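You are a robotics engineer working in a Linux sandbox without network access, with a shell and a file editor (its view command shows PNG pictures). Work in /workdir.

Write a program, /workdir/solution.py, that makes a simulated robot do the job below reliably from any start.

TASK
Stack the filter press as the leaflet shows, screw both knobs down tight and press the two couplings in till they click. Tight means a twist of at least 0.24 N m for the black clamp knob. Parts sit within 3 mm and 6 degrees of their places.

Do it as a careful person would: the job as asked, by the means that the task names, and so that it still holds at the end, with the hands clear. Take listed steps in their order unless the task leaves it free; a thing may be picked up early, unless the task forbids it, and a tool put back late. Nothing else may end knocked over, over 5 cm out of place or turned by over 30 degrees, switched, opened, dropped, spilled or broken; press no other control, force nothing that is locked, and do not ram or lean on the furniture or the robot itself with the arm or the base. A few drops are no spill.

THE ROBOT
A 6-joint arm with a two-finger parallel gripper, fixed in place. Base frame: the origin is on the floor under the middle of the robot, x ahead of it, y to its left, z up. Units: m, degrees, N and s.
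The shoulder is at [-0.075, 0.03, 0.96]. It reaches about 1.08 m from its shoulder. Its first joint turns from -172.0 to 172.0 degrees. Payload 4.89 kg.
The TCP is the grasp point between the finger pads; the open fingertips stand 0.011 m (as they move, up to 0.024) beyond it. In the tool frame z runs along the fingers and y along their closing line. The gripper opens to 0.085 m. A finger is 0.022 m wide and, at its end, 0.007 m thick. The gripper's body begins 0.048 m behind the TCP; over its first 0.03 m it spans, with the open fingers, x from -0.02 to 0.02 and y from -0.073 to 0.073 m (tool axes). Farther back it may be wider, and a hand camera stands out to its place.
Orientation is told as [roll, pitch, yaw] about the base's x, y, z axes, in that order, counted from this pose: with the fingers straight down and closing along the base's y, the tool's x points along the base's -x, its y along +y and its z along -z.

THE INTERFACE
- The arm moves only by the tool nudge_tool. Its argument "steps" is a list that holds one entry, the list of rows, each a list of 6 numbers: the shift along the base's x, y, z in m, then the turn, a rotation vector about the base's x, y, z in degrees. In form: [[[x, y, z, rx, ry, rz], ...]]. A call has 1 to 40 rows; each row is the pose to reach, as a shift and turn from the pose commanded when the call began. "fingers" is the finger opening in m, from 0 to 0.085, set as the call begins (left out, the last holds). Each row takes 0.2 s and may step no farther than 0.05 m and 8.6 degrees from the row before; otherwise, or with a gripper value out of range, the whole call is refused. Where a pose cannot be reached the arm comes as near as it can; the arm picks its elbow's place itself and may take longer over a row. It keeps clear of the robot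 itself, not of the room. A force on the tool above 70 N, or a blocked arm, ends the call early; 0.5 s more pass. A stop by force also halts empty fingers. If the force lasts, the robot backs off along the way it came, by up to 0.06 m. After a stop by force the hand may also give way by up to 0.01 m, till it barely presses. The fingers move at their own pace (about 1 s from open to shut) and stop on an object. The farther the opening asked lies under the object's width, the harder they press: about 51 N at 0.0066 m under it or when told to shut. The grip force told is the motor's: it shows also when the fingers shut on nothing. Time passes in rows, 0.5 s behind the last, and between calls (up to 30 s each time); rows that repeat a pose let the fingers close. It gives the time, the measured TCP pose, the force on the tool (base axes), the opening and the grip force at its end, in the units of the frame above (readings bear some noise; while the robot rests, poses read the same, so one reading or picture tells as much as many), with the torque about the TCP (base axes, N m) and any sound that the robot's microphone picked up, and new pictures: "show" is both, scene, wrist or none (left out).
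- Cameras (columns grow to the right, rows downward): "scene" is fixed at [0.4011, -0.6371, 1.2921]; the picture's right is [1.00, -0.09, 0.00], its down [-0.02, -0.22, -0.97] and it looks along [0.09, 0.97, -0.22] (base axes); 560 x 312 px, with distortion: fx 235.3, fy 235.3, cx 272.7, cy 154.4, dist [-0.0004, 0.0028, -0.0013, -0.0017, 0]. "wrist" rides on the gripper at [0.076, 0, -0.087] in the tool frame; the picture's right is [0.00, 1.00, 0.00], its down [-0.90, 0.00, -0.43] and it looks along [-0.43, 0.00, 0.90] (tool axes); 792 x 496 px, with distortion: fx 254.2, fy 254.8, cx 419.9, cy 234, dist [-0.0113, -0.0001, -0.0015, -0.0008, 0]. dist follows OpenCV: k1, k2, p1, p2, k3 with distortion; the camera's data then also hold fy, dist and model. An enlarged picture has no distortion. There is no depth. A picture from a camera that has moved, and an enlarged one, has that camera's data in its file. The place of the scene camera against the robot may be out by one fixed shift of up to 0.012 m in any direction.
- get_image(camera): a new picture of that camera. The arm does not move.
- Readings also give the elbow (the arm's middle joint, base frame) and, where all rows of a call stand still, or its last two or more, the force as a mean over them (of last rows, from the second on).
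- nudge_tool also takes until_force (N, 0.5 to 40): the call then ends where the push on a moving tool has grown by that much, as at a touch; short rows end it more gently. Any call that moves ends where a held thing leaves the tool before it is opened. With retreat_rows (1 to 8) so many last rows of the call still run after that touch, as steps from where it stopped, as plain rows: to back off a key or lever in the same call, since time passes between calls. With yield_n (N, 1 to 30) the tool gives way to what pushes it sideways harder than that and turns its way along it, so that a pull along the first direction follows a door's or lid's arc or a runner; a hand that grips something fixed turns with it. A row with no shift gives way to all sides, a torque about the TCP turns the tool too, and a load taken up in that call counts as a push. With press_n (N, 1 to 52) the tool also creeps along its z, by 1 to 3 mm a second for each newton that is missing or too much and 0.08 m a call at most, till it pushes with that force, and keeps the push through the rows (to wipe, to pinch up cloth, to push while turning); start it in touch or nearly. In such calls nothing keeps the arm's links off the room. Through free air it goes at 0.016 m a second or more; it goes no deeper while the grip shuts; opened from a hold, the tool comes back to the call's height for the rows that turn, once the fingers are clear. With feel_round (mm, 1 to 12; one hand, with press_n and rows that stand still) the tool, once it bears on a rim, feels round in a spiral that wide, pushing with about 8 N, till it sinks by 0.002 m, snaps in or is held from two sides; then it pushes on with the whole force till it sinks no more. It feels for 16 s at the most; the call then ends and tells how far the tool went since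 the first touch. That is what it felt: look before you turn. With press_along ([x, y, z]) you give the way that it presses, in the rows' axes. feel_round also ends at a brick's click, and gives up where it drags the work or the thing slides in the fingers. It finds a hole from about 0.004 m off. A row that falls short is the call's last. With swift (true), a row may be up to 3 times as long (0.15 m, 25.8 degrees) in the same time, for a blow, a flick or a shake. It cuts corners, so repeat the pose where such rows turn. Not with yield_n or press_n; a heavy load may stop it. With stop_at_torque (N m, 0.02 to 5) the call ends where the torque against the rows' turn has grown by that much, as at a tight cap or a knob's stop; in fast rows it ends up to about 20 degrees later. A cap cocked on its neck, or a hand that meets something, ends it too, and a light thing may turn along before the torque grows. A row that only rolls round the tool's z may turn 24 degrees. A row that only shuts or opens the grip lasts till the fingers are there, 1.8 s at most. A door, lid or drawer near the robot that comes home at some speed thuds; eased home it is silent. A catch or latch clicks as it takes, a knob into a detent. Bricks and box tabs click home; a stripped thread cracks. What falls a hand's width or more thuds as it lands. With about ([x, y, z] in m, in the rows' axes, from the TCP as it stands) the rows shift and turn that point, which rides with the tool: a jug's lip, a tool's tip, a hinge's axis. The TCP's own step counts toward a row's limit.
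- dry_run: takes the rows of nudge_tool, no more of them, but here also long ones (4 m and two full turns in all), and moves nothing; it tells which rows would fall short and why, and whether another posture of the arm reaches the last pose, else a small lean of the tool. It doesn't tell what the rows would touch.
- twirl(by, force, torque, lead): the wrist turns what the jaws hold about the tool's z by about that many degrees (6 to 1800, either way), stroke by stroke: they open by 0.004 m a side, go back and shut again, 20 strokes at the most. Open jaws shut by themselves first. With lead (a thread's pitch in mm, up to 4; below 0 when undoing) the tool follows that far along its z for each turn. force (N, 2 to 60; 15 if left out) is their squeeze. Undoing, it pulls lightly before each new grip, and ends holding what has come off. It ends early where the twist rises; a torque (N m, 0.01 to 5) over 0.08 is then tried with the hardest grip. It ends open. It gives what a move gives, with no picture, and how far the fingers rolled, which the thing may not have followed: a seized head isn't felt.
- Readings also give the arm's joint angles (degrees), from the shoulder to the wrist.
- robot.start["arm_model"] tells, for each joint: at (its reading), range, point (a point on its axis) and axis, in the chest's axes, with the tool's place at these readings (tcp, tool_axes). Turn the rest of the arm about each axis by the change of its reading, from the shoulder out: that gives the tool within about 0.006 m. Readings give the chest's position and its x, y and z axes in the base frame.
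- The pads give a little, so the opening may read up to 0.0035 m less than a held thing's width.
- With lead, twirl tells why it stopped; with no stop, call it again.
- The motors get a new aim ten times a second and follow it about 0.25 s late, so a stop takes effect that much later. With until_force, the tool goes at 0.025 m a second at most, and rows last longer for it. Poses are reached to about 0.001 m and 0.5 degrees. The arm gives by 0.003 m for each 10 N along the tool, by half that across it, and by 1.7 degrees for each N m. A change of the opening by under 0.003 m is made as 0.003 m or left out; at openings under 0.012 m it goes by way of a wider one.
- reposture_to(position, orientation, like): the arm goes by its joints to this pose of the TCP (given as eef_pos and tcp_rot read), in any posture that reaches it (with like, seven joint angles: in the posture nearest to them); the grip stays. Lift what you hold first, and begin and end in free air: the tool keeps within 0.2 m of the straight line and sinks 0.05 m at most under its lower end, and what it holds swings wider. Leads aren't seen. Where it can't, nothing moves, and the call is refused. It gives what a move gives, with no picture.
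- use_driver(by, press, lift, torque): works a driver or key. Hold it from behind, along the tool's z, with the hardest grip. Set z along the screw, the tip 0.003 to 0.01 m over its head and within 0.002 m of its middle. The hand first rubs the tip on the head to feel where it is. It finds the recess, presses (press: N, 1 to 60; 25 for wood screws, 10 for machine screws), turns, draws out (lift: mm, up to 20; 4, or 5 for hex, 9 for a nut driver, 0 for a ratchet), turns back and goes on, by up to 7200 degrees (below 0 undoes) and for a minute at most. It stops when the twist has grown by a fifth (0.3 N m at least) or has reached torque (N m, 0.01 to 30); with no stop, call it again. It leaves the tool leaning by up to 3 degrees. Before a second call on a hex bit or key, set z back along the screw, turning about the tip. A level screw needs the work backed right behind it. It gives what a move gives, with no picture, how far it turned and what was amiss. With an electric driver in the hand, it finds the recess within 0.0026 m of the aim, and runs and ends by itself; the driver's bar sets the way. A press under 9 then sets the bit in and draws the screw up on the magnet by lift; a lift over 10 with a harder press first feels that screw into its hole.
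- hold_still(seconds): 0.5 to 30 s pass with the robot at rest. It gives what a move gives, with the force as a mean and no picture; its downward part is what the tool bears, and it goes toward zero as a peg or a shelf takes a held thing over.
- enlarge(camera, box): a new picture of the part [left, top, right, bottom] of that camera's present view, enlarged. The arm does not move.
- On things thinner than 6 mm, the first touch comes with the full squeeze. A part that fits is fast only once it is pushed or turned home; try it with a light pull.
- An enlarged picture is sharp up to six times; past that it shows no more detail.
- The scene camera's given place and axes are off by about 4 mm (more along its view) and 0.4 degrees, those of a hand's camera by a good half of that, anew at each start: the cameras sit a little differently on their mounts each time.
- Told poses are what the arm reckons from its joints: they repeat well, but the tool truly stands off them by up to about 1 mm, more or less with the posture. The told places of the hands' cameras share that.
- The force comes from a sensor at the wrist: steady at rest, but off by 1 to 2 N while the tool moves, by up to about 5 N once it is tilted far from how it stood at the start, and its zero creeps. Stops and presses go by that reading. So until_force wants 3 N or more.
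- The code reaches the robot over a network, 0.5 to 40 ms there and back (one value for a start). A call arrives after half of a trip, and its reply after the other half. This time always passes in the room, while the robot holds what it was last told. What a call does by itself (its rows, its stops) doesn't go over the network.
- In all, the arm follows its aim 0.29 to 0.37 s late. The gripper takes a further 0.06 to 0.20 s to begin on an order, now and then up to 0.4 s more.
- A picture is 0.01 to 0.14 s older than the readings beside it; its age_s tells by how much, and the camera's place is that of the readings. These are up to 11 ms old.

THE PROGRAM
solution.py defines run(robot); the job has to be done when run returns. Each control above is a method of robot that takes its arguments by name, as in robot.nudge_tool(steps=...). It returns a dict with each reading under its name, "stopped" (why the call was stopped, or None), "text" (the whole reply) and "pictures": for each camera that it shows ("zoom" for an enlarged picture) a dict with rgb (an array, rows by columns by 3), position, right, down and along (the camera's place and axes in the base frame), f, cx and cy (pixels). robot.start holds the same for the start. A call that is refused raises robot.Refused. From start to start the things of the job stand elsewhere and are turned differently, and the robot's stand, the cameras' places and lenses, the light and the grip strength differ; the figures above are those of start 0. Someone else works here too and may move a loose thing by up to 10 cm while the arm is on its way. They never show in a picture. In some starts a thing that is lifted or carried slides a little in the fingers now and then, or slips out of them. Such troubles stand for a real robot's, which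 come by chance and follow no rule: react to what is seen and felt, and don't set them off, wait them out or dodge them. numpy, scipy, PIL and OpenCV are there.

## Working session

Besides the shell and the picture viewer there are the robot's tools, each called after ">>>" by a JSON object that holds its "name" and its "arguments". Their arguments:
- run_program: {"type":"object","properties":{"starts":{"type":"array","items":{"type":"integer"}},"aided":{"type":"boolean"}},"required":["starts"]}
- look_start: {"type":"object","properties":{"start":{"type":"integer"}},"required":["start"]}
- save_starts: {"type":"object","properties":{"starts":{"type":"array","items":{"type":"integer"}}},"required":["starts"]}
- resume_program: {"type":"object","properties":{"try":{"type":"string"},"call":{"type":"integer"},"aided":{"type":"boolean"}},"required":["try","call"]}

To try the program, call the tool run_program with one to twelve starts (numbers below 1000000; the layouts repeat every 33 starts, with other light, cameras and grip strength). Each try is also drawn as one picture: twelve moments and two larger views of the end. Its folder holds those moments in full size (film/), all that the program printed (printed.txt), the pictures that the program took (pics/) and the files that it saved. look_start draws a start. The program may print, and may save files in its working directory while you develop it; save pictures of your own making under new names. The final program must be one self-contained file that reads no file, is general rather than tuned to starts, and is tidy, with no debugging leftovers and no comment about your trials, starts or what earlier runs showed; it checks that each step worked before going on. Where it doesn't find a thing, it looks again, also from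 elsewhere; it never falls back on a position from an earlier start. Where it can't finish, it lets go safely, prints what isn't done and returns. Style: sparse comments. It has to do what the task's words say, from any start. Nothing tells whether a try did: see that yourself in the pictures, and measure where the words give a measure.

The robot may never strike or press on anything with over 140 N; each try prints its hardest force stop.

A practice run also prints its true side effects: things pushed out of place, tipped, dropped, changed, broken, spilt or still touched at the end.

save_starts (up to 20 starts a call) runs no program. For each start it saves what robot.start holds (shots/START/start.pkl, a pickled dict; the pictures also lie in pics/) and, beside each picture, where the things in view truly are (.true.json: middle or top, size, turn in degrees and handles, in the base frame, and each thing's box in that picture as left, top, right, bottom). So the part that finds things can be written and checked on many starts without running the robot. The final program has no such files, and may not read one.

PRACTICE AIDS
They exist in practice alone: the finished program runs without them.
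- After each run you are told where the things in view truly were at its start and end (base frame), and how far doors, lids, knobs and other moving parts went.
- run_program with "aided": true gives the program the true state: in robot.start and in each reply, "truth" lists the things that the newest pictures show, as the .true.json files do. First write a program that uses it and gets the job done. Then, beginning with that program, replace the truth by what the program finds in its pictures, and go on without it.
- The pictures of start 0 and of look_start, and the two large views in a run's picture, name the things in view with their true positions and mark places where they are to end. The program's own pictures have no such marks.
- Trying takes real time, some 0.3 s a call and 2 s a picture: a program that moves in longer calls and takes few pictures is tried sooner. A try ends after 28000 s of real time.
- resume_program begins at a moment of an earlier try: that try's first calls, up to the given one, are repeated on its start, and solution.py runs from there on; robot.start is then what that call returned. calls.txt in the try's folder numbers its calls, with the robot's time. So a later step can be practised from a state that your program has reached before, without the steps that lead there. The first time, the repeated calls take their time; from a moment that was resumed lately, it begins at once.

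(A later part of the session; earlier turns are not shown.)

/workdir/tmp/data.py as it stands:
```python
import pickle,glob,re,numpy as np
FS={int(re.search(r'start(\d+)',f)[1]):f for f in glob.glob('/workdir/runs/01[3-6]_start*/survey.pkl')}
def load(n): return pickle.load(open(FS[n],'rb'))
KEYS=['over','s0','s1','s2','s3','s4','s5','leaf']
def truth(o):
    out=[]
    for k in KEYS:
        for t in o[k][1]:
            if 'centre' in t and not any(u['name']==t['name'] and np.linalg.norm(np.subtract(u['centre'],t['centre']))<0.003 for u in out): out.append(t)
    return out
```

```bash
cd /workdir; cat src/e_plan.py
```

```text
# ---------------------------------------------------------------- room to move

class Ground:
    """A height map of all that stands on the bench and is not a known thing."""
    CELL = 2 * MM

    def __init__(self, centre, floor):
        self.low, self.floor = centre[:2] - 0.7, floor
        self.heights = np.zeros((699, 699), np.float32)
        self.racks = np.zeros(self.heights.shape, bool)

    def carve(self, views, things, hub):
        """A point is free if the bench top shows behind it in some view."""
        coarse = level_grid(self.low + 2 * MM, self.low + 1.398, self.floor, 3 * self.CELL)
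        heights = np.full(coarse.shape[:2], 0.45, np.float32)
        for height in np.arange(0, 0.16, 0.012):
            for view in views:
                open_ = heights > height
                points = coarse[open_] + height * UP
                free = view.sees(points) & view.is_colour('bench', points)
                heights[open_] = np.where(free, height, heights[open_])
        heights = np.minimum(heights, np.maximum(0.02, 2 * norm((coarse - hub)[..., :2], axis=-1) - 0.9))
        self.heights = np.kron(cv2.medianBlur(np.float32(heights), 3), np.ones((3, 3), np.float32))
        for thing in things:
            cloud = thing.cloud
            margin = 14 * MM + min(cloud[:, 2].max() - self.floor, 20 * MM)
            near = np.zeros(self.heights.shape, np.uint8)
            self.fill(near, cloud, 1)
            near = cv2.dilate(near, self.disc(margin)) > 0
            if thing.kind in PADS and cloud[:, 2].min() - self.floor > 6 * MM:
                self.racks |= near & (self.heights > 0)
            self.heights[near] = 0
        self.heights[self.racks] = 0.1 * MM

    def cells(self, points):
        cells = np.round((points[..., :2] - self.low) / self.CELL).astype(int)
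        return tuple(np.clip(cells, 0, len(self.heights) - 1).T)

    def disc(self, radius):
        return cv2.getStructuringElement(cv2.MORPH_ELLIPSE, (2 * round(radius / self.CELL) + 1,) * 2)

    def fill(self, image, points, value):
        corners = hull(16 * (points[:, 1::-1] - self.low[::-1]) / self.CELL)
        cv2.fillConvexPoly(image, np.int32(np.round(corners)), value, shift=4)


class Room:
    """The ground with known things on it, widened by several margins."""
    MARGINS = (14 * MM, 8 * MM, 4 * MM, 2 * MM, 0.9 * MM)

    def __init__(self, ground, things):
        self.ground, self.heights = ground, ground.heights.copy()
        for thing in things:
            axis = thing.pose[:3, 2]
            for corners, bottom, top in thing.kind.solid.prisms:
                points = apply(thing.pose, np.r_[spots(corners / MM, bottom / MM),
                                                 spots(corners / MM, top / MM)])
                inside = np.zeros(self.heights.shape, np.uint8)
                ground.fill(inside, points, 1)
                cells = np.nonzero(inside)
                height = np.full(len(cells[0]), points[:, 2].max())
                if axis[2] > 0.2:
                    offsets = np.c_[cells] * ground.CELL + ground.low - points[-1, :2]
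                    height = np.minimum(height, points[-1, 2] - offsets @ axis[:2] / axis[2])
                self.heights[cells] = np.maximum(self.heights[cells], height - ground.floor)
        self.layers = [ground.floor - 3 * MM
                       + cv2.dilate(self.heights + (self.heights > 0) * np.float32(3 * MM + margin / 2),
                                    ground.disc(margin)) for margin in self.MARGINS]

    def clearance(self, points):
        cells = self.ground.cells(points)
        return next((margin for margin, layer in zip(self.MARGINS, self.layers)
                     if (points[:, 2] > layer[cells]).all()), 0.0)

    def open_places(self, radius):
        free = cv2.distanceTransform(np.uint8(self.heights == 0), cv2.DIST_L2, 5)
        cells = np.argwhere(free[::12, ::12] * self.ground.CELL > radius) * 12
        return np.c_[cells * self.ground.CELL + self.ground.low, np.full(len(cells), self.ground.floor)]


def lifted(arm, pose, level):
    """The way from a pose up to a level: straight up as far as that goes, then drawing in."""
    way = [pose]
    while way[0][2, 3] < level - 1 * MM:
        higher = nudged(way[0], min(0.02, level - way[0][2, 3]) * UP)
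        if not arm.reaches(higher):
            break
        way[0] = higher
    outward = heading(bearing(pose[:3, 3] - arm.hub))
    outward *= np.sign(0.7 - norm((pose[:3, 3] - arm.hub)[:2]))
    for shift in np.arange(0.02, 0.2, 0.02) if way[0][2, 3] < level - 1 * MM else ():
        drawn_in = nudged(pose, (level - pose[2, 3]) * UP + shift * outward)
        if arm.reaches(drawn_in):
            return way + [drawn_in]
    return way


def plan_route(arm, room, start, goal, opening, load):
    """The lowest clear way across, from straight above start to straight above goal."""
    def clearance(pose):
        return room.clearance(np.r_[arm.body(pose, opening), apply(pose, load)])

    def clear(stations, margin):
        return all(clearance(pose) >= margin for a, b in zip(stations, stations[1:])
                   for pose in arm.sweep(a, b, 0.008))

    lowest = max(start[2, 3], goal[2, 3])
    levels = np.r_[lowest, np.arange(lowest + 0.03, room.ground.floor + 0.42, 0.03)]
    for margin, level in product(Room.MARGINS, levels):
        up, down = lifted(arm, start, level), lifted(arm, goal, level)[::-1]
        if (clear([up[-1], down[0]], margin) and clear(up, min(margin, clearance(start)))
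                and clear(down, min(margin, clearance(goal)))):
            return up + down + [goal]
    raise Trouble('there is no clear way for the arm')


# ---------------------------------------------------------------- grasps

@dataclass
class Grasp:
    pose: np.ndarray
    width: float
    opening: float
    direct: bool     # the part can go into the press as it is then held
    cost: float


def holds(thing, lift):
    """Ways to take a thing: point, azimuth, width, height over its underside, direct lean, cost."""
    kind, middle = thing.kind, thing.middle
    if abs(thing.pose[2, 2]) < 0.5:
        axis = bearing(thing.pose[:3, 2])
        body = apply(thing.pose, 0.54 * kind.height * UP)
        yield body, axis + np.pi, kind.width, 1.5 * MM, 45 * DEG, 0
        yield middle, axis, kind.width, 1.5 * MM, None, 0
        for side in (-90 * DEG, 90 * DEG):
            yield middle, axis + side, kind.height, 1.5 * MM, None, 4
    elif kind.form == 'plate':
        depth = max(1.5 * MM - lift, -9 * MM)
        for axis in bearing(thing.pose[:3, 0]) + np.array([0, np.pi]):
            yield middle, axis, kind.width, depth, 0.0, 0
            for side in (-1, 1):
                across = axis + side * 31.2 * DEG
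                for shift in (0, -8 * MM, 8 * MM):
                    point = middle + shift * heading(across)
                    yield point, across, 68.6 * MM, depth, None, 2.5 + 100 * abs(shift)
                if kind is YELLOW:
                    end = middle + 38 * MM * heading(axis)
                    yield end, axis + side * 90 * DEG, 36 * MM, depth, None, 5
    else:
        for i in range(24):
            on_a_point = kind is KNOB and i % 2 == 0
            azimuth = bearing(thing.pose[:3, 0]) + i * 15 * DEG
            yield middle, azimuth, kind.width, 8 * MM, 0.0, 4 * on_a_point


def plan_grasp(arm, room, thing, direct_only=False):
    """The best grasp that the arm reaches without touching anything else, or None."""
    underside, options = thing.cloud[:, 2].min(), []
    for point, azimuth, width, height, direct_lean, cost in holds(thing, underside - room.ground.floor):
        tip = fingertip(width)
        for lean in np.arange(-30, 56, 3.75) * DEG:
            direct = direct_lean is not None and abs(lean - direct_lean) < DEG
            back = tip - 11 * MM * min(1, abs(np.tan(lean)))
            position = point - back * np.sin(lean) * heading(azimuth)
            position[2] = underside + height + tip * np.cos(lean) + 11 * MM * abs(np.sin(lean))
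            pose = tool_pose(position, azimuth, lean)
            if (direct or not direct_only) and arm.reaches(pose) and arm.reaches(nudged(pose, 0.05 * UP)):
                _, _, elbow, _, _, roll = arm.joints(pose)
                strain = abs(lean) / (15 * DEG) + abs(roll) / 8 + max(0, 25 * DEG - elbow) * 5
                for gap, squeeze in ((16 * MM, 0), (8 * MM, 2)):
                    options.append(Grasp(pose, width, min(width + gap, 0.085), direct,
                                         cost + squeeze + strain + 12 * (not direct)))
    best = None
    for grasp in sorted(options, key=lambda grasp: grasp.cost):
        if best and best.cost <= grasp.cost:
            break
        clearance = room.clearance(arm.body(grasp.pose, grasp.opening))
        if clearance:
            grasp.cost += 0.03 / clearance - 2
            if best is None or grasp.cost < best.cost:
                best = grasp
    return best


def plan_rest(arm, room, held, near):
    """A place from which the held part can be taken directly, and how far above it to let go."""
    kind, rest = held.kind, held.kind.rests[0][0]
    hand = hand_cloud(round(arm.opening / MM))
    drop = max(0, 1 * MM - apply(rest @ inv(held.pose), hand)[:, 2].min())
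    options = []
    for place in room.open_places(norm(apply(rest, kind.solid.cloud)[:, :2], axis=1).max() + 0.035):
        radius = norm((place - arm.hub)[:2])
        if 0.48 < radius < 0.86:
            options.append((norm(place - near[:3, 3]) + 2 * max(0, radius - 0.78), *place))
    for _, *place in sorted(options)[:120]:
        poses = [frame(place, yaw * UP) @ rest for yaw in np.arange(0, 360, 20) * DEG]
        for pose in sorted(poses, key=lambda pose: norm(turn_between(near, pose @ inv(held.pose)))):
            tool = nudged(pose @ inv(held.pose), drop * UP)
            if (arm.reaches(tool) and arm.reaches(nudged(tool, 0.05 * UP))
                    and abs(arm.joints(tool)[5]) < 165 * DEG
                    and room.clearance(arm.body(tool, arm.opening)) >= 14 * MM):
                again = plan_grasp(arm, room, Thing(kind, pose), direct_only=True)
                if again and again.cost < 4:
                    return pose, drop
    raise Trouble(f'there is no free place for the {kind.name}')
```

```bash
cd /workdir; cat src/f_job.py
```

```text
# ---------------------------------------------------------------- the job

WIDE_OPEN = 0.085
HOVER = 0.05
PLAY = 2.8 * MM
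HAND_OVER_RODS = 0.074    # the lowest TCP height at which the hand clears the rods
TIGHTENING = 0.42    # N m, with a reserve over the 0.24 asked for
PITCH = 1.25         # mm


class Job:
    def __init__(self, robot):
        self.robot, self.arm = robot, Arm(robot)
        self.floor = 0.74    # a first guess at the bench's height; calibrate() measures it
        self.press = self.ground = None
        self.leaflets, self.loose = [], []
        self.held = None     # the part in the fingers, in tool axes
        self.placed = None   # the part that is on the press but not yet home
        self.step = self.surveys = 0

    # ------------------------------------------------------------ what is where

    def seat(self, step):
        return Thing(RECIPE[step], self.press.pose @ seat_in_press(step))

    def assembly(self, steps=None):
        return [self.press] + [self.seat(i) for i in range(self.step if steps is None else steps)]

    def room(self, without=None):
        loose = [thing for thing in self.loose + [self.placed] if thing and thing is not without]
        return Room(self.ground, self.assembly() + self.leaflets + loose)

    def outlook(self, azimuth, radius, height, lean):
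        position = self.arm.hub * [1, 1, 0] + radius * heading(azimuth) + (self.floor + height) * UP
        return tool_pose(position, azimuth + np.pi, lean)

    def look(self):
        view = self.arm.look()
        view.load = [self.held.carried(view.tool)] if self.held else []
        return view

    def look_from(self, pose):
        self.arm.follow(lifted(self.arm, self.arm.aim, pose[2, 3]) + [pose])
        if not self.held and self.arm.opening < 0.08:
            self.arm.fingers(WIDE_OPEN)
        return self.look()

    def spot_press(self, views, centre, half):
        def fitted(pose):
            pose = nudged(pose, (self.floor - pose[2, 3]) * UP)
            stack = [Thing(RECIPE[i], pose @ seat_in_press(i)) for i in range(self.step)]
            return fit(Thing(PRESS, pose), views, FLAT, 10 * MM, stack)

        found = [fitted(self.press.pose)] if self.press else []
        if not found or found[0].quality < 0.6:
            found += [fitted(base.pose) for base in recognise(BASE, 3, views, centre, half, self.floor, lifts=(0,))]
        found = [press for press in found if press.quality > PRESS.match]
        self.press = max(found, key=lambda press: press.quality, default=self.press)
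        return bool(found)

    def find_press(self):
        for azimuth, lean in np.array([(10, -8), (25, 0), (-10, 0), (-35, -8), (45, -8)]) * DEG:
            view = self.look_from(self.outlook(azimuth, 0.5, 0.53, lean))
            if self.spot_press([view], self.arm.hub + 0.75 * heading(azimuth), 0.65):
                return view
        raise Trouble('the press is not in sight')

    def calibrate(self):
        """Looks at one plate from all round to learn how the camera sits and how high the bench is."""
        arm, view = self.arm, self.find_press()
        plates = [plate for kind in (BLUE, YELLOW)
                  for plate in recognise(kind, 3, [view], self.press.middle, 0.5, self.floor, lifts=(0,))
                  if norm(plate.middle - self.press.middle) > 0.15]
        if not plates:
            raise Trouble('no plate is in sight')
        plate = min(plates, key=lambda plate: abs(norm(plate.middle - arm.hub) - 0.68))
        towards, views, mount = bearing(arm.hub - plate.middle), [], arm.mount.copy()
        for turn, lean, distance in ((0, 0, 0.2), (45, 0, 0.09), (135, 0, 0.09), (135, 0, 0.2),
                                     (90, -25, 0.17), (0, -30, 0.15), (0, 20, 0.15), (-90, -25, 0.17),
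                                     (-135, 0, 0.2), (-135, 0, 0.09), (-45, 0, 0.09)):
            pose = tool_pose(plate.middle, towards + turn * DEG, lean * DEG) @ frame((-0.025, 0, -distance))
            if arm.reaches(pose):
                views.append(arm.zoom(self.look_from(pose), plate.cloud))
                views[-1].remount(mount)
                plate = fit(plate, views, LEVEL, 10 * MM, mount=mount if len(views) > 1 else None)
        if plate.quality < 0.75 or len(views) < 7:
            raise Trouble('the views of the plate do not agree')
        arm.mount, self.floor = mount, plate.pose[2, 3]
        self.ground = Ground(self.press.middle, self.floor)

    def survey(self):
        """Finds all that is left on the bench; each survey looks from somewhat other places."""
        azimuth = bearing(self.press.middle - self.arm.hub) + (0, 9, -9)[self.surveys % 3] * DEG
        height = (0.36, 0.32)[self.surveys % 2]
        self.surveys += 1
        views = [self.look_from(self.outlook(azimuth + turn * DEG, radius, height, lean * DEG))
                 for turn, radius, lean in ((-24, 0.52, 8), (0, 0.52, 8), (27, 0.52, 8),
                                            (25, 0.76, -8), (0, 0.76, -8), (-22, 0.76, -8))]
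        if not self.spot_press(views, self.press.middle, 0.25):
            self.find_press()
            raise Trouble('the press is not where it was')
        assembly, behind = self.assembly(), apply(self.press.pose, (0.2, 0, 0))
        self.leaflets = recognise(LEAFLET, 1, views, behind, 0.3, self.floor, assembly, lifts=(0,))
        standing, left = assembly + self.leaflets, RECIPE[self.step + bool(self.held):]
        self.loose = [thing for kind in dict.fromkeys(left) for thing in
                      recognise(kind, left.count(kind), views, self.press.middle, 0.55, self.floor, standing)]
        for thing in self.loose:
            lift = thing.cloud[:, 2].min() - self.floor
            thing.pose[2, 3] -= lift * (lift < 6 * MM)
        self.ground.carve(views, standing + self.loose, self.arm.hub)

    def measure(self, thing, view, slack, blockers, reach=3 * MM):
        """Fits a thing in an enlarged picture; None if it is not about where it was thought to be."""
        zoom = self.arm.zoom(view, thing.cloud)
        thing = fit(thing, [zoom], slack, reach, blockers)
        if thing.quality > thing.kind.match and coloured_right(thing, [view], blockers, shaded=True):
            return thing
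        return None

    def measure_press(self, view):
        press = self.measure(self.press, view, FLAT, self.assembly()[1:], 5 * MM)
        if not press:
            raise Trouble('the press is not where it was')
        self.press = press

    def measure_held(self, strict=True):
        kind, view = self.held.kind, self.look()
        zoom = self.arm.zoom(view, view.load[0].cloud).in_tool_axes()
        slack = HELD * [kind is not SLEEVE, 1, 1, 1, 0.1 if kind.form == 'coupling' else 1, 1]
        held = max((fit(self.held, [zoom], slack, reach) for reach in (2 * MM, 7 * MM)),
                   key=lambda thing: thing.quality)
        if held.quality > 0.5:
            self.held = held
        elif strict:
            raise Trouble(f'the {kind.name} is not in the fingers as it should be')
        return view

    # ------------------------------------------------------------ taking and putting down

    def travel(self, goal):
        load = self.held.cloud if self.held else np.zeros((0, 3))
        self.arm.follow(plan_route(self.arm, self.room(), self.arm.aim, goal, self.arm.opening, load))

    def carry(self, goal):
        """Carries the held part low over the bench to a free place near goal, then up and over."""
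        arm, room = self.arm, self.room()
        places = room.open_places(0.07)
        ways = 2 * norm(places - goal[:3, 3], axis=1) + norm(places - arm.aim[:3, 3], axis=1)
        for place in places[np.argsort(ways)[:30]]:
            low = nudged(goal, place + 0.04 * UP - self.held.carried(goal).pose[:3, 3])
            if arm.reaches(low) and room.clearance(arm.body(low, arm.opening)) >= 14 * MM:
                self.travel(low)
                break
        self.travel(goal)

    def lower(self, goal, force=6):
        """Goes down to goal, feeling its way; tells by how much a touch stopped it short."""
        touched = self.arm.steer(goal, 5 * MM, until_force=force)
        return self.arm.pose[2, 3] - goal[2, 3] if touched else 0.0

    def choose(self, kind):
        options = [(plan_grasp(self.arm, self.room(thing), thing), thing)
                   for thing in self.loose if thing.kind is kind]
        if not any(grasp for grasp, _ in options):
            raise Trouble(f'no {kind.name} is in sight and within reach')
        return min((option for option in options if option[0]), key=lambda option: option[0].cost)[1]

    def pick_up(self, thing):
        """Takes a loose part; tells whether it can go into the press as it is now held."""
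        arm, kind = self.arm, thing.kind
        grasp = plan_grasp(arm, self.room(thing), thing)
        arm.fingers(min(grasp.width + 30 * MM, WIDE_OPEN))
        self.travel(nudged(grasp.pose, HOVER * UP))
        slack = LEVEL if kind.form == 'plate' else FLAT
        seen = self.measure(thing, self.look(), slack, self.assembly(), 5 * MM)
        if not seen:
            raise Trouble(f'the {kind.name} is not where it was')
        pose = seen.pose @ inv(thing.pose) @ grasp.pose
        arm.steer(nudged(pose, 0.035 * UP), fingers=grasp.opening)
        arm.steer(nudged(pose, 0.03 * UP))
        short = self.lower(pose)
        if short > (7 * MM if kind in PADS else 3 * MM):
            raise Trouble(f'something is in the way of the {kind.name}')
        if short:
            arm.rise(1 * MM)
        arm.fingers(grasp.width - (3 * MM if kind in PADS else 5 * MM))
        if abs(arm.opening - grasp.width) > 4.5 * MM or arm.reply['grasp_force'] < 5:
            raise Trouble(f'the fingers missed the {kind.name}')
        self.loose.remove(thing)
        self.held = seen.carried(inv(arm.pose))
        arm.rise(HOVER, 10 * MM)
        self.measure_held()
        return grasp.direct

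    def release(self):
        self.arm.fingers(min(self.arm.opening + 14 * MM, WIDE_OPEN))
        self.held = None

    def put_down(self):
        """Sets the held part on a free place from which it can be taken well."""
        arm, kind = self.arm, self.held.kind
        place, drop = plan_rest(arm, self.room(), self.held, arm.aim)
        self.travel(nudged(place @ inv(self.held.pose), (drop + 0.03) * UP))
        self.measure_held(strict=False)
        short = self.lower(nudged(place @ inv(self.held.pose), (drop - 1 * MM) * UP), force=4)
        self.release()
        arm.rise(HOVER)
        self.loose.append(Thing(kind, place))
        if short > 5 * MM:
            raise Trouble(f'the {kind.name} may not lie flat')

    def clear_around_press(self):
        """Moves those parts away that the finished stack would fence in."""
        for thing in [thing for thing in self.loose if norm(thing.middle - self.press.middle) < 0.2]:
            later = Room(self.ground, self.assembly(RECIPE.index(thing.kind)) + self.leaflets)
            now, then = (plan_grasp(self.arm, room, thing) for room in (self.room(thing), later))
            if now and (not then or then.cost > now.cost + 5):
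                self.pick_up(thing)
                self.put_down()

    # ------------------------------------------------------------ fitting

    def over_press(self, azimuth, shift=(0, 0, 0)):
        position = apply(self.press.pose, (ROD_TOP * MM + HOVER) * UP + shift)
        return tool_pose(position, azimuth) @ frame((-0.04, 0, 0))

    def aligned(self, seat, height):
        """The tool's pose that holds the part this high over its seat."""
        def turned(yaw):
            return nudged(seat.pose, height * UP, yaw * UP) @ inv(self.held.pose)

        if seat.kind.form == 'plate':
            return min(turned(0), turned(np.pi), key=lambda pose: abs(self.arm.joints(pose)[5] - 0.3))
        return turned(bearing(-self.press.pose[:, 0]) - bearing(turned(0)[:, 0]))

    def find_seat(self):
        """The next part's seat, measured anew; the red coupling's moves with the head plate."""
        self.measure_press(view := self.look())
        seat = self.seat(self.step)
        if seat.kind is RED:
            head = self.seat(RECIPE.index(HEAD))
            others = self.assembly()[len(STACK) + 1:]
            seen = self.measure(head, view, LEVEL, others)
            seat = seat.carried(frame((seen.middle - head.middle) * [1, 1, 0])) if seen else seat
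        return seat

    def thread_on(self, seat, mouth):
        """Leads the held part down the rods as far as it goes freely; tells whether it is on."""
        kind = seat.kind
        end = mouth - 7 * MM if kind is KNOB else 2 * MM
        if kind.form == 'plate':
            lowest = max(self.floor + HAND_OVER_RODS, seat.pose[2, 3] + fingertip(kind.width) + 2 * MM)
            end = max(end, lowest - self.aligned(seat, 0)[2, 3])
        depth = mouth - end - self.lower(self.aligned(seat, end))
        return depth > (1.5 * MM if kind is KNOB else 8 * MM)

    def plug_in(self, seat, mouth):
        """Pushes the held coupling in till it stands firmly; tells whether it does."""
        def depth():
            return mouth + seat.pose[2, 3] - self.held.carried(arm.pose).pose[2, 3]

        arm = self.arm
        arm.fingers(seat.kind.width - 8 * MM)
        unloaded = arm.force
        self.lower(self.aligned(seat, mouth - 6 * MM), force=4)
        for feel in (False, True) if depth() > -3 * MM else ():
            if feel:
                arm.send([arm.aim] * 2, press_n=9, press_along=[0, 0, -1], feel_round=3)
            while depth() < 5.2 * MM and (push := arm.force - unloaded)[2] < 22:
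                arm.line(nudged(arm.aim, np.r_[0.15 * push[:2], -1.5] * MM))
            reached = depth()
            arm.line(arm.pose)
            if reached > 3.8 * MM:
                return True
        return False

    def insert(self):
        """Brings the held part onto its rods or into its socket."""
        arm, kind, seat = self.arm, self.held.kind, self.seat(self.step)
        plugs = kind.form == 'coupling'
        mouth = STEM * MM if plugs else self.floor + ROD_TOP * MM - seat.pose[2, 3]
        azimuth = bearing(self.aligned(seat, 0)[:, 0])
        lookout = self.over_press(azimuth, (-0.07 * (kind.form == 'plate' or kind is GREEN), 0, 0))
        move, doubtful = self.carry, False
        for _ in range(5):
            if doubtful:
                self.travel(lookout)
                seat = self.find_seat()
            move(self.aligned(seat, mouth + 20 * MM))
            view, move = self.measure_held(), self.travel
            press = fit(self.press, [view], FLAT, 5 * MM, self.assembly()[1:])
            if doubtful or plugs or press.quality > 0.5 and press.same_as(self.press, 1.5 * MM):
                for gap in (8 * MM, 4 * MM):
                    arm.steer(self.aligned(seat, mouth + gap), 5 * MM)
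                if (self.plug_in if plugs else self.thread_on)(seat, mouth):
                    self.placed = self.held.carried(arm.pose)
                    return
                arm.rise(15 * MM, 5 * MM)
            doubtful = True
        raise Trouble(f'the {kind.name} does not go into its place')

    def tighten(self):
        """Turns the knob between the fingers until it takes the tightening twist."""
        self.held = None
        for _ in range(5):
            self.arm.reply = self.robot.twirl(by=1080, force=15, torque=TIGHTENING, lead=PITCH)
            self.arm.aim = self.arm.pose
            if 'rose to the torque asked for' in self.arm.reply['text']:
                return
        raise Trouble('the knob does not get tight')

    def retighten(self, knob):
        grasp = plan_grasp(self.arm, Room(self.ground, self.assembly(len(STACK)) + self.leaflets), knob, True)
        if not grasp:
            raise Trouble('the knob is out of reach')
        self.travel(nudged(grasp.pose, 0.03 * UP))
        self.arm.steer(nudged(grasp.pose, 0.025 * UP), fingers=grasp.opening)
        if self.lower(grasp.pose) > 3 * MM:
            raise Trouble('something is in the way of the knob')
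        self.tighten()
        self.arm.rise(0.03)

    def click_in(self, seat):
        """Presses a coupling with the shut fingers; tells how far it then stands out, if it is there."""
        arm = self.arm
        top = apply(seat.pose, (seat.kind.height + fingertip(0)) * UP)
        home = tool_pose(top, bearing(-self.press.pose[:, 0 if seat.kind is GREEN else 1]))
        self.travel(nudged(home, HOVER * UP))
        arm.fingers(0)
        arm.steer(nudged(home, 16 * MM * UP))
        unloaded, height = arm.force[2], None
        if self.lower(nudged(home, -8 * MM * UP)):
            try:
                while not arm.clicked and arm.force[2] - unloaded < 56 and arm.pose[2, 3] > top[2] + 0.5 * MM:
                    arm.rise(-2 * MM, 1 * MM)
            except Trouble:
                if not arm.clicked:
                    raise
            height = arm.pose[2, 3] - top[2]
        arm.line(nudged(home, HOVER * UP), 10 * MM)
        return height

    def sight(self, seat):
        """The part as it is seen over its seat, or None."""
        view, kind = self.look(), seat.kind
        zoom = self.arm.zoom(view, np.r_[seat.cloud, seat.cloud + 10 * MM * UP])
        seen = max((fit(seat.carried(frame(lift * UP)), [zoom], LEVEL, 3 * MM, self.assembly())
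                    for lift in np.arange(0, 12 if kind is KNOB else 1, 4) * MM), key=lambda thing: thing.quality)
        if (seen.quality > kind.match and norm((seen.middle - seat.middle)[:2]) < PLAY
                and coloured_right(seen, [view], self.assembly(), shaded=True)):
            return seen
        return None

    def finish(self, tight=False):
        """Sees the part on the press home; tells whether there is one."""
        kind = RECIPE[self.step]
        azimuth = bearing(self.arm.aim[:, 0] if kind.form == 'plate' else -self.press.pose[:, 0])
        for _ in range(3):
            self.travel(self.over_press(azimuth))
            self.arm.fingers(WIDE_OPEN)
            self.placed, seat = None, self.find_seat()
            if kind.form == 'coupling':
                self.placed = seat.carried(frame(STEM * MM * UP))
                height = self.click_in(seat)
            else:
                self.placed = self.sight(seat)
                height = self.placed and (self.placed.middle - seat.middle)[2]
            if height is None or abs(height) < PLAY and (tight or kind is not KNOB):
                self.step, self.placed = self.step + (height is not None), None
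                return height is not None
            if kind is KNOB:
                self.retighten(self.placed)
                tight = True
        raise Trouble(f'the {kind.name} does not come home')

    def fetch(self, kind):
        thing = self.choose(kind)
        for _ in range(3):
            if self.pick_up(thing):
                return
            self.put_down()
            thing = self.loose[-1]
        raise Trouble(f'the {kind.name} cannot be taken well')

    def fit_next(self):
        arm, kind = self.arm, RECIPE[self.step]
        self.fetch(kind)
        self.insert()
        if kind is KNOB:
            self.tighten()
        else:
            self.release()
        if kind.form == 'coupling':
            arm.line(arm.aim @ frame((0, 0, -0.04)), 10 * MM)
        else:
            arm.line(lifted(arm, arm.aim, self.floor + ROD_TOP * MM + HOVER)[0])
        if not self.finish(tight=True):
            raise Trouble(f'the {kind.name} is not in its place')
        if kind is KNOB and RECIPE[self.step] is not KNOB:
            self.retighten(self.seat(self.step - 2))

    # ------------------------------------------------------------ the whole

    def back_off(self):
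        """Opens fingers that hold nothing, and goes straight up."""
        arm = self.arm
        arm.send([arm.aim] * 4)
        if arm.reply['grasp_force'] < 5 or arm.opening < 3 * MM:
            self.held = None
        if not self.held:
            arm.fingers(min(arm.opening + 10 * MM, WIDE_OPEN))
        arm.line(lifted(arm, arm.aim, self.floor + ROD_TOP * MM + HOVER)[0], 15 * MM)

    def take_stock(self):
        self.back_off()
        if not self.ground:
            self.calibrate()
        self.survey()
        if self.held:
            self.put_down()
        elif RECIPE[self.step:].count(RECIPE[self.step]) > sum(t.kind is RECIPE[self.step] for t in self.loose):
            self.finish()
        self.clear_around_press()

    def work(self):
        troubles = []
        while self.step < len(RECIPE) and troubles.count(self.step) < 7:
            try:
                self.take_stock()
                while self.step < len(RECIPE):
                    self.fit_next()
            except (Trouble, self.robot.Refused) as trouble:
                print('Trouble:', trouble)
                troubles.append(self.step)

    def withdraw(self):
        self.back_off()
        if self.held:
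            self.put_down()
        self.arm.follow(lifted(self.arm, self.arm.aim, self.floor + 0.36))


def run(robot):
    job = Job(robot)
    job.work()
    try:
        job.withdraw()
    except (Trouble, robot.Refused) as trouble:
        print('Trouble:', trouble)
    left = [kind.name for kind in RECIPE[job.step:]]
    print('Not fitted: ' + ', '.join(left) if left else 'The filter press is assembled.')
```

```bash
cd /workdir; cat tmp/dbg.py; cat build.sh rb.sh tmp/tr.sh; cat tmp/H.py; ls; ls runs 2>/dev/null | tail -30
```

```text
# ======== practice logging (not part of the final file)
import pickle, time, os, traceback, sys
np.set_printoptions(precision=2, suppress=True, linewidth=200)
NAMES={'blue drain plate':BLUE,'yellow spacer frame':YELLOW,'white filter pad':WHITE_PAD,'black filter pad':BLACK_PAD,'brown filter pad':BROWN_PAD,'steel head plate':HEAD,'white sleeve':SLEEVE,'black clamp knob':KNOB,'red inlet coupling':RED,'green outlet coupling':GREEN}
LOG=open('log.txt','w'); SAVE=True; VERBOSE=False
def log(*a): print(*a,file=LOG,flush=True)
class Spy:
    def __init__(s,robot): s.r=robot; s.start=robot.start; s.Refused=robot.Refused; s.n=0; s.truth=[]; s.recent=[]; s.seen=[]; s.t=0; s.pic=None; s.job=None
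    def __getattr__(s,name):
        def call(**kw):
            r=getattr(s.r,name)(**kw); s.n+=1; s.t=r.get('t',s.t)
            if r.get('truth'):
                s.truth=r['truth']; s.recent=(s.recent+[s.truth])[-4:]; s.seen=list({(u['name'],tuple(u['centre'])):{k:v for k,v in u.items() if k in('name','centre','size','yaw','turn','tilt')} for T in s.recent for u in T if u['name'] in NAMES and 'centre' in u}.values())
            if name in('get_image','enlarge'): s.pic=(s.n,next(iter(r['pictures'].values())))
            heard=[l for l in r['text'].split('\n') if 'heard' in l]
            if r.get('stopped') or heard or VERBOSE or name=='twirl' or 'out of reach' in r['text']:
                log(f'      #{s.n} {name} stop={str(r.get("stopped"))[:70]} {heard} p={r["eef_pos"]} F={r["ft_force"]} open={r["opening"]}', [l for l in r['text'].split('\n') if 'roll' in l or 'turn' in l] if name=='twirl' else '')
            return r
        return call
def terr(job,t):
    c=[(norm(np.array(u['centre'])-t.middle),u) for u in job.robot.truth if NAMES.get(u['name']) is t.kind and 'centre' in u]
    if not c: return ''
    u=min(c,key=lambda x:x[0])[1]; return f"err {(t.middle-u['centre'])*1e3}"
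def wrapm(name,after=None):
    f=getattr(Job,name)
    def g(self,*a,**k):
        before=dict(held=self.held,press=self.press,t0=time.process_time())
        r=f(self,*a,**k)
        log(f'#{self.robot.n} t{self.robot.t:.0f} s{self.step} {name}', after(self,r,before,*a) if after else '')
        return r
    setattr(Job,name,g)
def missing(j):
    known=j.loose+j.assembly()[1:]
    return ''.join(f"\n   UNKNOWN {u}" for u in j.robot.seen if not any(t.kind is NAMES[u['name']] and norm(t.middle-u['centre'])<0.005 for t in known))
def delta(a,b): return f'd={(b[:3,3]-a[:3,3])*1e3} r={turn_between(a,b)/DEG}'
wrapm('calibrate',lambda j,r,b:f'floor {j.floor:.4f} mount {j.arm.mount[:3,3]*1e3}')
wrapm('survey',lambda j,r,b:f'cpu {time.process_time()-b["t0"]:.0f} leaflets {[round(float(l.quality),2) for l in j.leaflets]} loose {len(j.loose)}/{len(RECIPE)-j.step} '+' '.join(f'{t.kind.name[:3]}{t.quality:.2f}' for t in j.loose)+missing(j))
wrapm('pick_up',lambda j,r,b,t:f'{t.kind.name} direct={r} opening={j.arm.opening} F={j.arm.reply["grasp_force"]} lean={np.degrees(np.arccos(-j.arm.aim[2,2])):.0f}')
wrapm('lower',lambda j,r,b,g,*_:f'short {r*1e3:.1f} F={j.arm.force} {delta(g,j.arm.pose)}')
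for m in ('put_down','insert','tighten','retighten'): wrapm(m)
for m in ('click_in','plug_in'): wrapm(m,lambda j,r,*_:r)
wrapm('sight',lambda j,r,b,seat:(f'q{r.quality:.2f} off {(r.middle-seat.middle)*1e3} '+terr(j,r) if r else 'NONE')+' seat '+terr(j,seat))
def held_after(j,r,b):
    if SAVE: pickle.dump((j.robot.pic[1],j.arm.pose,j.arm.opening,j.arm.mount,j.held.kind.name,b['held'].pose,j.held.pose,j.robot.truth),open(f'held{j.robot.n:04d}.pkl','wb'))
    return f'{j.held.kind.name} q{j.held.quality:.2f} {delta(b["held"].pose,j.held.pose)} '+terr(j,j.held.carried(j.arm.pose))
wrapm('measure_held',held_after)
_measure=Job.measure
def measure(self,thing,view,slack,blockers,reach=3*MM):
    r=_measure(self,thing,view,slack,blockers,reach)
    if r is None or SAVE>1: pickle.dump((self.robot.pic[1],self.arm.pose,self.arm.opening,self.arm.mount,thing.kind.name,thing.pose,[(b.kind.name,b.pose) for b in blockers],self.robot.truth,view.image.astype(np.uint8),None,view.focal,view.centre,view.distortion),open(f'meas{self.robot.n:04d}.pkl','wb'))
    log(f'#{self.robot.n}   measure {thing.kind.name}', 'NONE' if r is None else f'q{r.quality:.2f} {delta(thing.pose,r.pose)} '+terr(self,r))
    return r
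Job.measure=measure
KINDS={k.name:k for k in RECIPE+[PRESS,LEAFLET]}
def pack(t): return t and (t.kind.name,t.pose,t.quality)
def unpack(t): return t and Thing(KINDS[t[0]],t[1],t[2])
def checkpoint(j):
    g=j.ground
    if not g: return
    pickle.dump(dict(floor=j.floor,mount=j.arm.mount,aim=j.arm.aim,step=j.step,press=pack(j.press),leaflets=[pack(t) for t in j.leaflets],loose=[pack(t) for t in j.loose],held=pack(j.held),ground=(g.low,g.floor,g.heights.astype(np.float16),g.racks),placed=pack(j.placed),n=j.robot.n,start={k:j.robot.start[k] for k in ('arm_model','chest position')}),open(f'state{j.robot.n:04d}.pkl','wb'))
def hook(name):
    f=getattr(Job,name)
    def g(self,*a):
        checkpoint(self); log(f'--- #{self.robot.n} {name} {self.step} {RECIPE[self.step].name}')
        try: return f(self,*a)
        except Trouble as e: log('TROUBLE',e); raise
    setattr(Job,name,g)
hook('fit_next'); hook('take_stock')
RESUME=None
def resume(spy,f,first):
    d=pickle.load(open(f,'rb')); real=spy.start; spy.start=dict(real,**d['start'],pictures={'wrist':dict(right=[1,0,0],down=[0,1,0],along=[0,0,1],position=[0,0,0])})
    j=Job(spy); spy.n=d['n']; j.floor=d['floor']; j.arm.mount=d['mount']; j.arm.aim=d['aim']; j.step=d['step']; j.press=unpack(d['press']); j.held=unpack(d['held'])
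    j.leaflets=[unpack(t) for t in d['leaflets']]; j.loose=[unpack(t) for t in d['loose']]; g=j.ground=Ground(np.zeros(3),0); g.low,g.floor,h,*r=d['ground']; g.heights=np.float32(h)[:699,:699]; g.racks=r[0] if r else g.racks; j.placed=unpack(d.get('placed'))
    first(j)
def onward(j):
    f=j.take_stock
    def skip(): j.take_stock=f
    j.take_stock=skip; j.work(); j.withdraw()
def stock(j): j.work(); j.withdraw()
_run=run
def run(robot):
    spy=Spy(robot); t=time.time()
    try: resume(spy,*RESUME) if RESUME else _run(spy)
    except BaseException: log(traceback.format_exc()); print(traceback.format_exc()[-600:])
    log('end',spy.n,spy.t,time.time()-t)
#!/bin/bash
# build.sh [extra file appended for practice]
cd /workdir; cat src/*.py $1 > solution.py; python3 -c "import ast;ast.parse(open('solution.py').read())"
#!/bin/bash
# rb.sh run call [first=assemble]: build for resume_program
cd /workdir; (cat tmp/dbg.py; printf "RESUME=('/workdir/runs/$1/state%04d.pkl',%s)\n" $((10#$2)) "${3:-onward}"; cat ${4:-/dev/null}) > tmp/xx.py; ./build.sh tmp/xx.py
#!/bin/bash
# tr.sh run_start before : show context of troubles
grep -v "changed by as much" /workdir/runs/$1/log.txt | grep -B${2:-4} -A${3:-0} "TROUBLE\|UNKNOWN\|passed its limit\|Traceback" | cut -c1-${4:-190} | sed 's/nudge_tool //; s/; the commanded pose.*\(\[\|p=\)/ &/'
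import sys; sys.path.insert(0,'/workdir/tmp')
from S import *
K={k.name:k for k in RECIPE+[PRESS,LEAFLET]}
def held(f):
    pic,pose,op,mount,name,before,after,truth=pickle.load(open(f,'rb'))
    return View(pic,pose,op,mount),Thing(K[name],before),Thing(K[name],after),truth
def meas(f):
    pic,pose,op,mount,name,guess,bl,truth,im,told,focal,centre,dist=pickle.load(open(f,'rb'))
    z=View(pic,pose,op,mount); w=copy(z); w.image=np.float32(im); w.told=told; w.focal=focal; w.centre=centre; w.distortion=dist; w.size=np.array(im.shape[1::-1]); w.remount(mount); w.tone=w.bench_tone()
    return z,w,Thing(K[name],guess),[Thing(K[a],b) for a,b in bl],truth
def show(ims,cols=3,w=520):
    ims=[cv2.resize(i,(w,int(w*.626)),interpolation=cv2.INTER_AREA) for i in ims]
    while len(ims)%cols: ims.append(ims[0]*0)
    cv2.imwrite('/workdir/tmp/m.png',np.vstack([np.hstack(ims[i:i+cols]) for i in range(0,len(ims),cols)])[...,::-1])
def meas2(f):
    pic,pose,op,mount,name,guess,bl,truth,im,told,focal,centre,dist=pickle.load(open(f,'rb'))
    z=View(pic,pose,op,mount); w=copy(z); w.image=np.float32(im); w.focal=focal; w.centre=centre; w.distortion=dist; w.size=np.array(im.shape[1::-1]); w.tone=w.bench_tone()
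    return z,w,Thing(K[name],guess),[Thing(K[a],b) for a,b in bl],truth
class R: pass
def state(f):
    d=pickle.load(open(f,'rb')); un=lambda t:t and Thing(K[t[0]],t[1],t[2]); r=R()
    T=d['aim']; rot=Rotation.from_matrix(T[:3,:3]@np.diag([-1.,1,-1])).as_euler('xyz',degrees=True)
    r.start=dict(d['start'],eef_pos=T[:3,3],tcp_rot=rot,opening=0.085,pictures={'wrist':dict(right=[1,0,0],down=[0,1,0],along=[0,0,1],position=[0,0,0])})
    j=Job(r); j.floor=d['floor']; j.arm.mount=d['mount']; j.step=d['step']; j.press=un(d['press']); j.held=un(d['held']); j.leaflets=[un(t) for t in d['leaflets']]; j.loose=[un(t) for t in d['loose']]
    g=j.ground=Ground(np.zeros(3),0); g.low,g.floor,h,*r=d['ground']; g.heights=np.float32(h)[:699,:699]; g.racks=r[0] if r else g.racks; return j
import json
from PIL import Image
def pic(run,name):
    d=json.load(open(f'/workdir/runs/{run}/pics/{name}.json')); d['rgb']=np.array(Image.open(f'/workdir/runs/{run}/pics/{name}.png').convert('RGB')); return d
TOLD=frame((0.076,0,-0.087))@frame(turn=Rotation.from_matrix(np.c_[[0,1,0],[-0.9026,0,-0.4304],[-0.4304,0,0.9026]]).as_rotvec())
def pview(run,name,mount,opening=0.085):
    d=pic(run,name); return View(d,toldof(d)@inv(TOLD),opening,mount)
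build.sh
lib0.py
pics
rb.sh
runs
shots
solution.py
src
start0
tmp
016_start31
016_start32
017_start0
018_start16
019_start2
020_start2
020_start23
020_start3
020_start4
021_start2
022_start2
022_start26
022_start8
023_start2
024_start2
025_start2
026_start2
027_start2
028_start0
028_start1
028_start10
028_start11
028_start14
028_start26
028_start3
028_start4
028_start5
028_start6
028_start7
028_start9
```

```bash
cd /workdir; cat tmp/S.py; cat tmp/t12.py
```

```text
import glob,sys,time,pickle
exec(compile(''.join(open(f).read() for f in sorted(glob.glob('/workdir/src/*.py'))),'SRC','exec'))
from data import *
np.set_printoptions(precision=4,suppress=True,linewidth=170)
NAMES={'blue drain plate':BLUE,'yellow spacer frame':YELLOW,'white filter pad':WHITE_PAD,'black filter pad':BLACK_PAD,'brown filter pad':BROWN_PAD,'steel head plate':HEAD,'white sleeve':SLEEVE,'black clamp knob':KNOB,'red inlet coupling':RED,'green outlet coupling':GREEN}
def toolof(p,rot):
    T=frame(p); T[:3,:3]=Rotation.from_euler('xyz',rot,degrees=True).as_matrix()@np.diag([-1.,1,-1]); return T
def toldof(p): return frame(p['position'],Rotation.from_matrix(np.c_[p['right'],p['down'],p['along']]).as_rotvec())
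def viewof(o,k,m=frame()): T=toolof(o[k][2],o[k][3]); return View(o[k][0],T,0.085,inv(T)@toldof(o[k][0])@m)
def overlay(view,things,scale=2,im=None):
    im=cv2.resize(view.image,None,fx=scale,fy=scale,interpolation=cv2.INTER_CUBIC).clip(0,255).astype(np.uint8)
    for t in things:
        P=apply(t.pose,t.kind.solid.edges(apply(inv(t.pose),view.eye))[0]); P=P[view.sees(P)]
        for u in (view.project(P)+.5)*scale-.5: cv2.circle(im,tuple(np.round(u*16).astype(int).tolist()),10,(255,0,255),-1,cv2.LINE_AA,4)
    return im
MOUNTS=pickle.load(open('/workdir/tmp/mounts.pkl','rb'))
def cview(o,k,n): return viewof(o,k,MOUNTS[n])
import sys; sys.path.insert(0,'/workdir/tmp')
from H import *
j=state('runs/022_start2/state0449.pkl'); p0=j.press
vs=[pview('022_start2',f'{n}_wrist',j.arm.mount) for n in (503,505,508,510,512,514)]
print(j.spot_press(vs,p0.middle,0.25),j.press.quality,(j.press.middle-p0.middle)*1e3)
for v in vs: print(j.spot_press([v],p0.middle,0.25),j.press.quality,(j.press.middle-p0.middle)*1e3)
for n in sorted(FS)[int(sys.argv[1])::2]:
    o=load(n); T=truth(o); th=pickle.load(open(f'tmp/scene{n}.pkl','rb')); P=Thing(PRESS,th[0][1]); L=Thing(LEAFLET,th[1][1])
    j.step=0; j.floor=0.74
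    ok=j.spot_press([viewof(o,'over')],j.arm.hub+0.75*heading(10*DEG),0.65); a=(ok,round(j.press.quality,2),(norm(j.press.middle-P.middle)*1e3).round(1))
    vs=[cview(o,f's{k}',n) for k in range(6)]
    ok=j.spot_press(vs,P.middle,0.25); b=(ok,round(j.press.quality,2),(norm(j.press.middle-P.middle)*1e3).round(1))
    out=[]
    for k in (GREEN,RED,KNOB):
        for t in recognise(k,RECIPE.count(k),vs,P.middle,0.55,0.74,[P,L]):
            e=min((t.middle-u['centre'] for u in T if NAMES.get(u['name']) is k),key=norm); out.append(f'{k.name[:3]} {t.quality:.2f} {norm(e)*1e3:.1f}')
    print(n,*a,*b,out,flush=True)
```

```bash
cd /workdir; tmp/tr.sh 028_start5 7 0 | head -70; ls runs/028_start5 | head -80 | tr '\n' ' '
```

```text
--- #0 take_stock 0 blue plate
#38 t50 s0 calibrate floor 0.7399 mount [ 76.76   0.94 -86.98]
#50 t72 s0 survey cpu 27 leaflets [0.61] loose 16/16 blu0.89 blu0.86 blu0.78 whi0.65 yel0.81 yel0.78 yel0.73 bla0.63 bro0.70 hea0.78 sle0.69 sle0.68 kno0.69 kno0.68 gre0.53 red0.60
   UNKNOWN {'name': 'white sleeve', 'centre': [0.729, 0.632, 0.751], 'size': [0.018, 0.018, 0.022], 'yaw': -33.0, 'tilt': 0}
--
#171 t272 s4 measure_held black pad q0.71 d=[-0.27 -0.46 -0.16] r=[ 0.75 -0.22  0.33] err [-0.3   0.3   0.31]
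#171 t272 s4 pick_up black pad direct=False opening=0.0561 F=16.0 lean=15
#174 t277 s4 measure_held black pad q0.79 d=[-0.03 -0.    0.08] r=[ 0.09 -0.07 -0.04] err [-0.18  0.51 -0.49]
#175 t279 s4 lower short 0.0 F=[-1.3  0.5  1.9] d=[-0.04 -0.6   0.23] r=[ 0.19 -0.28  0.08]
#177 t282 s4 put_down 
#181   measure black pad q0.97 d=[0.13 0.13 0.47] r=[0.   0.   0.16] err [0.05 0.04 0.37]
#184 t291 s4 lower short 0.0 F=[-0.1 -0.5  0. ] d=[0.15 0.16 0.02] r=[0.13 0.15 0.04]
TROUBLE the fingers missed the black pad
--
#212 t358 s4 pick_up sleeve direct=False opening=0.0175 F=26.8 lean=4
#215 t363 s4 measure_held sleeve q0.77 d=[ 0.   -0.   -0.03] r=[ 0.01 -0.1   0.07] err [ 0.3   0.46 -0.38]
#216 t365 s4 lower short 0.0 F=[-0.2 -0.1  0.7] d=[-0.08 -0.14  1.22] r=[ 0.23 -0.1   0.03]
#218 t368 s4 put_down 
--- #218 fit_next 4 black pad
#222   measure black pad q0.98 d=[-0.37  1.34  0.35] r=[0.   0.   0.17] err [-0.3   0.3   0.26]
#225 t380 s4 lower short 0.0 F=[ 0.   0.  -0.3] d=[-0.    0.5   0.63] r=[-0.06 -0.08  0.2 ]
TROUBLE the fingers missed the black pad
--- #226 take_stock 4 black pad
#242 t410 s4 survey cpu 21 leaflets [0.86] loose 12/12 bla0.84 yel0.79 yel0.68 blu0.79 bro0.68 hea0.74 sle0.68 sle0.62 kno0.66 kno0.62 gre0.57 red0.62
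--- #242 fit_next 4 black pad
#246   measure black pad q0.99 d=[-1.06  0.58  0.49] r=[ 0.    0.   -0.23] err [-0.03  0.54  0.39]
#249 t443 s4 lower short 0.0 F=[-0.3  0.   0. ] d=[ 0.33 -0.04 -0.61] r=[-0.19 -0.23  0.08]
TROUBLE the fingers missed the black pad
--- #250 take_stock 4 black pad
#266 t473 s4 survey cpu 24 leaflets [0.7] loose 12/12 bla0.80 yel0.76 yel0.72 blu0.81 bro0.68 hea0.78 sle0.68 sle0.61 kno0.71 kno0.68 gre0.58 red0.61
--- #266 fit_next 4 black pad
#270   measure black pad q0.98 d=[-1.21  0.88  0.48] r=[ 0.    0.   -0.25] err [-0.15  0.28  0.39]
#273 t509 s4 lower short 0.0 F=[-0.2 -0.1  0. ] d=[-0.35  0.32 -0.  ] r=[0.28 0.02 0.01]
TROUBLE the fingers missed the black pad
--- #274 take_stock 4 black pad
#290 t539 s4 survey cpu 21 leaflets [0.82] loose 12/12 bla0.85 yel0.72 yel0.72 blu0.79 bro0.67 hea0.76 sle0.77 sle0.64 kno0.64 kno0.63 gre0.61 red0.61
--- #290 fit_next 4 black pad
#294   measure black pad q0.97 d=[-0.49  0.62  0.37] r=[0.   0.   0.17] err [ 0.47 -0.11  0.27]
#297 t572 s4 lower short 0.0 F=[ 0.3 -0.2 -0.3] d=[-0.07  0.91  0.01] r=[0.12 0.29 0.  ]
TROUBLE the fingers missed the black pad
--- #298 take_stock 4 black pad
#314 t603 s4 survey cpu 18 leaflets [0.83] loose 12/12 bla0.84 yel0.80 yel0.64 blu0.83 bro0.69 hea0.73 sle0.70 sle0.63 kno0.62 kno0.56 gre0.56 red0.63
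--- #314 fit_next 4 black pad
#318   measure black pad q0.98 d=[-1.23  0.58  0.57] r=[ 0.    0.   -0.14] err [-0.02  0.18  0.47]
#321 t633 s4 lower short 0.0 F=[0.5 0.  0. ] d=[-0.48 -0.18  0.01] r=[-0.27 -0.16  0.02]
TROUBLE the fingers missed the black pad
--- #322 take_stock 4 black pad
#338 t663 s4 survey cpu 19 leaflets [0.74] loose 12/12 bla0.86 yel0.80 yel0.68 blu0.91 bro0.72 hea0.83 sle0.75 sle0.66 kno0.78 kno0.78 gre0.58 red0.62
--- #338 fit_next 4 black pad
#342   measure black pad q0.99 d=[-0.96  0.16  0.23] r=[ 0.    0.   -0.15] err [-0.63  0.07  0.13]
#345 t694 s4 lower short 0.0 F=[ 0.2  0.2 -0.2] d=[ 0.53 -0.07  0.35] r=[0.13 0.15 0.28]
TROUBLE the fingers missed the black pad
calls.txt film film.png held0061.pkl held0065.pkl held0071.pkl held0093.pkl held0097.pkl held0119.pkl held0123.pkl held0145.pkl held0149.pkl held0171.pkl held0174.pkl held0212.pkl held0215.pkl log.txt pics printed.txt solution.py state0050.pkl state0082.pkl state0108.pkl state0134.pkl state0160.pkl state0185.pkl state0218.pkl state0226.pkl state0242.pkl state0250.pkl state0266.pkl state0274.pkl state0290.pkl state0298.pkl state0314.pkl state0322.pkl state0338.pkl 
```

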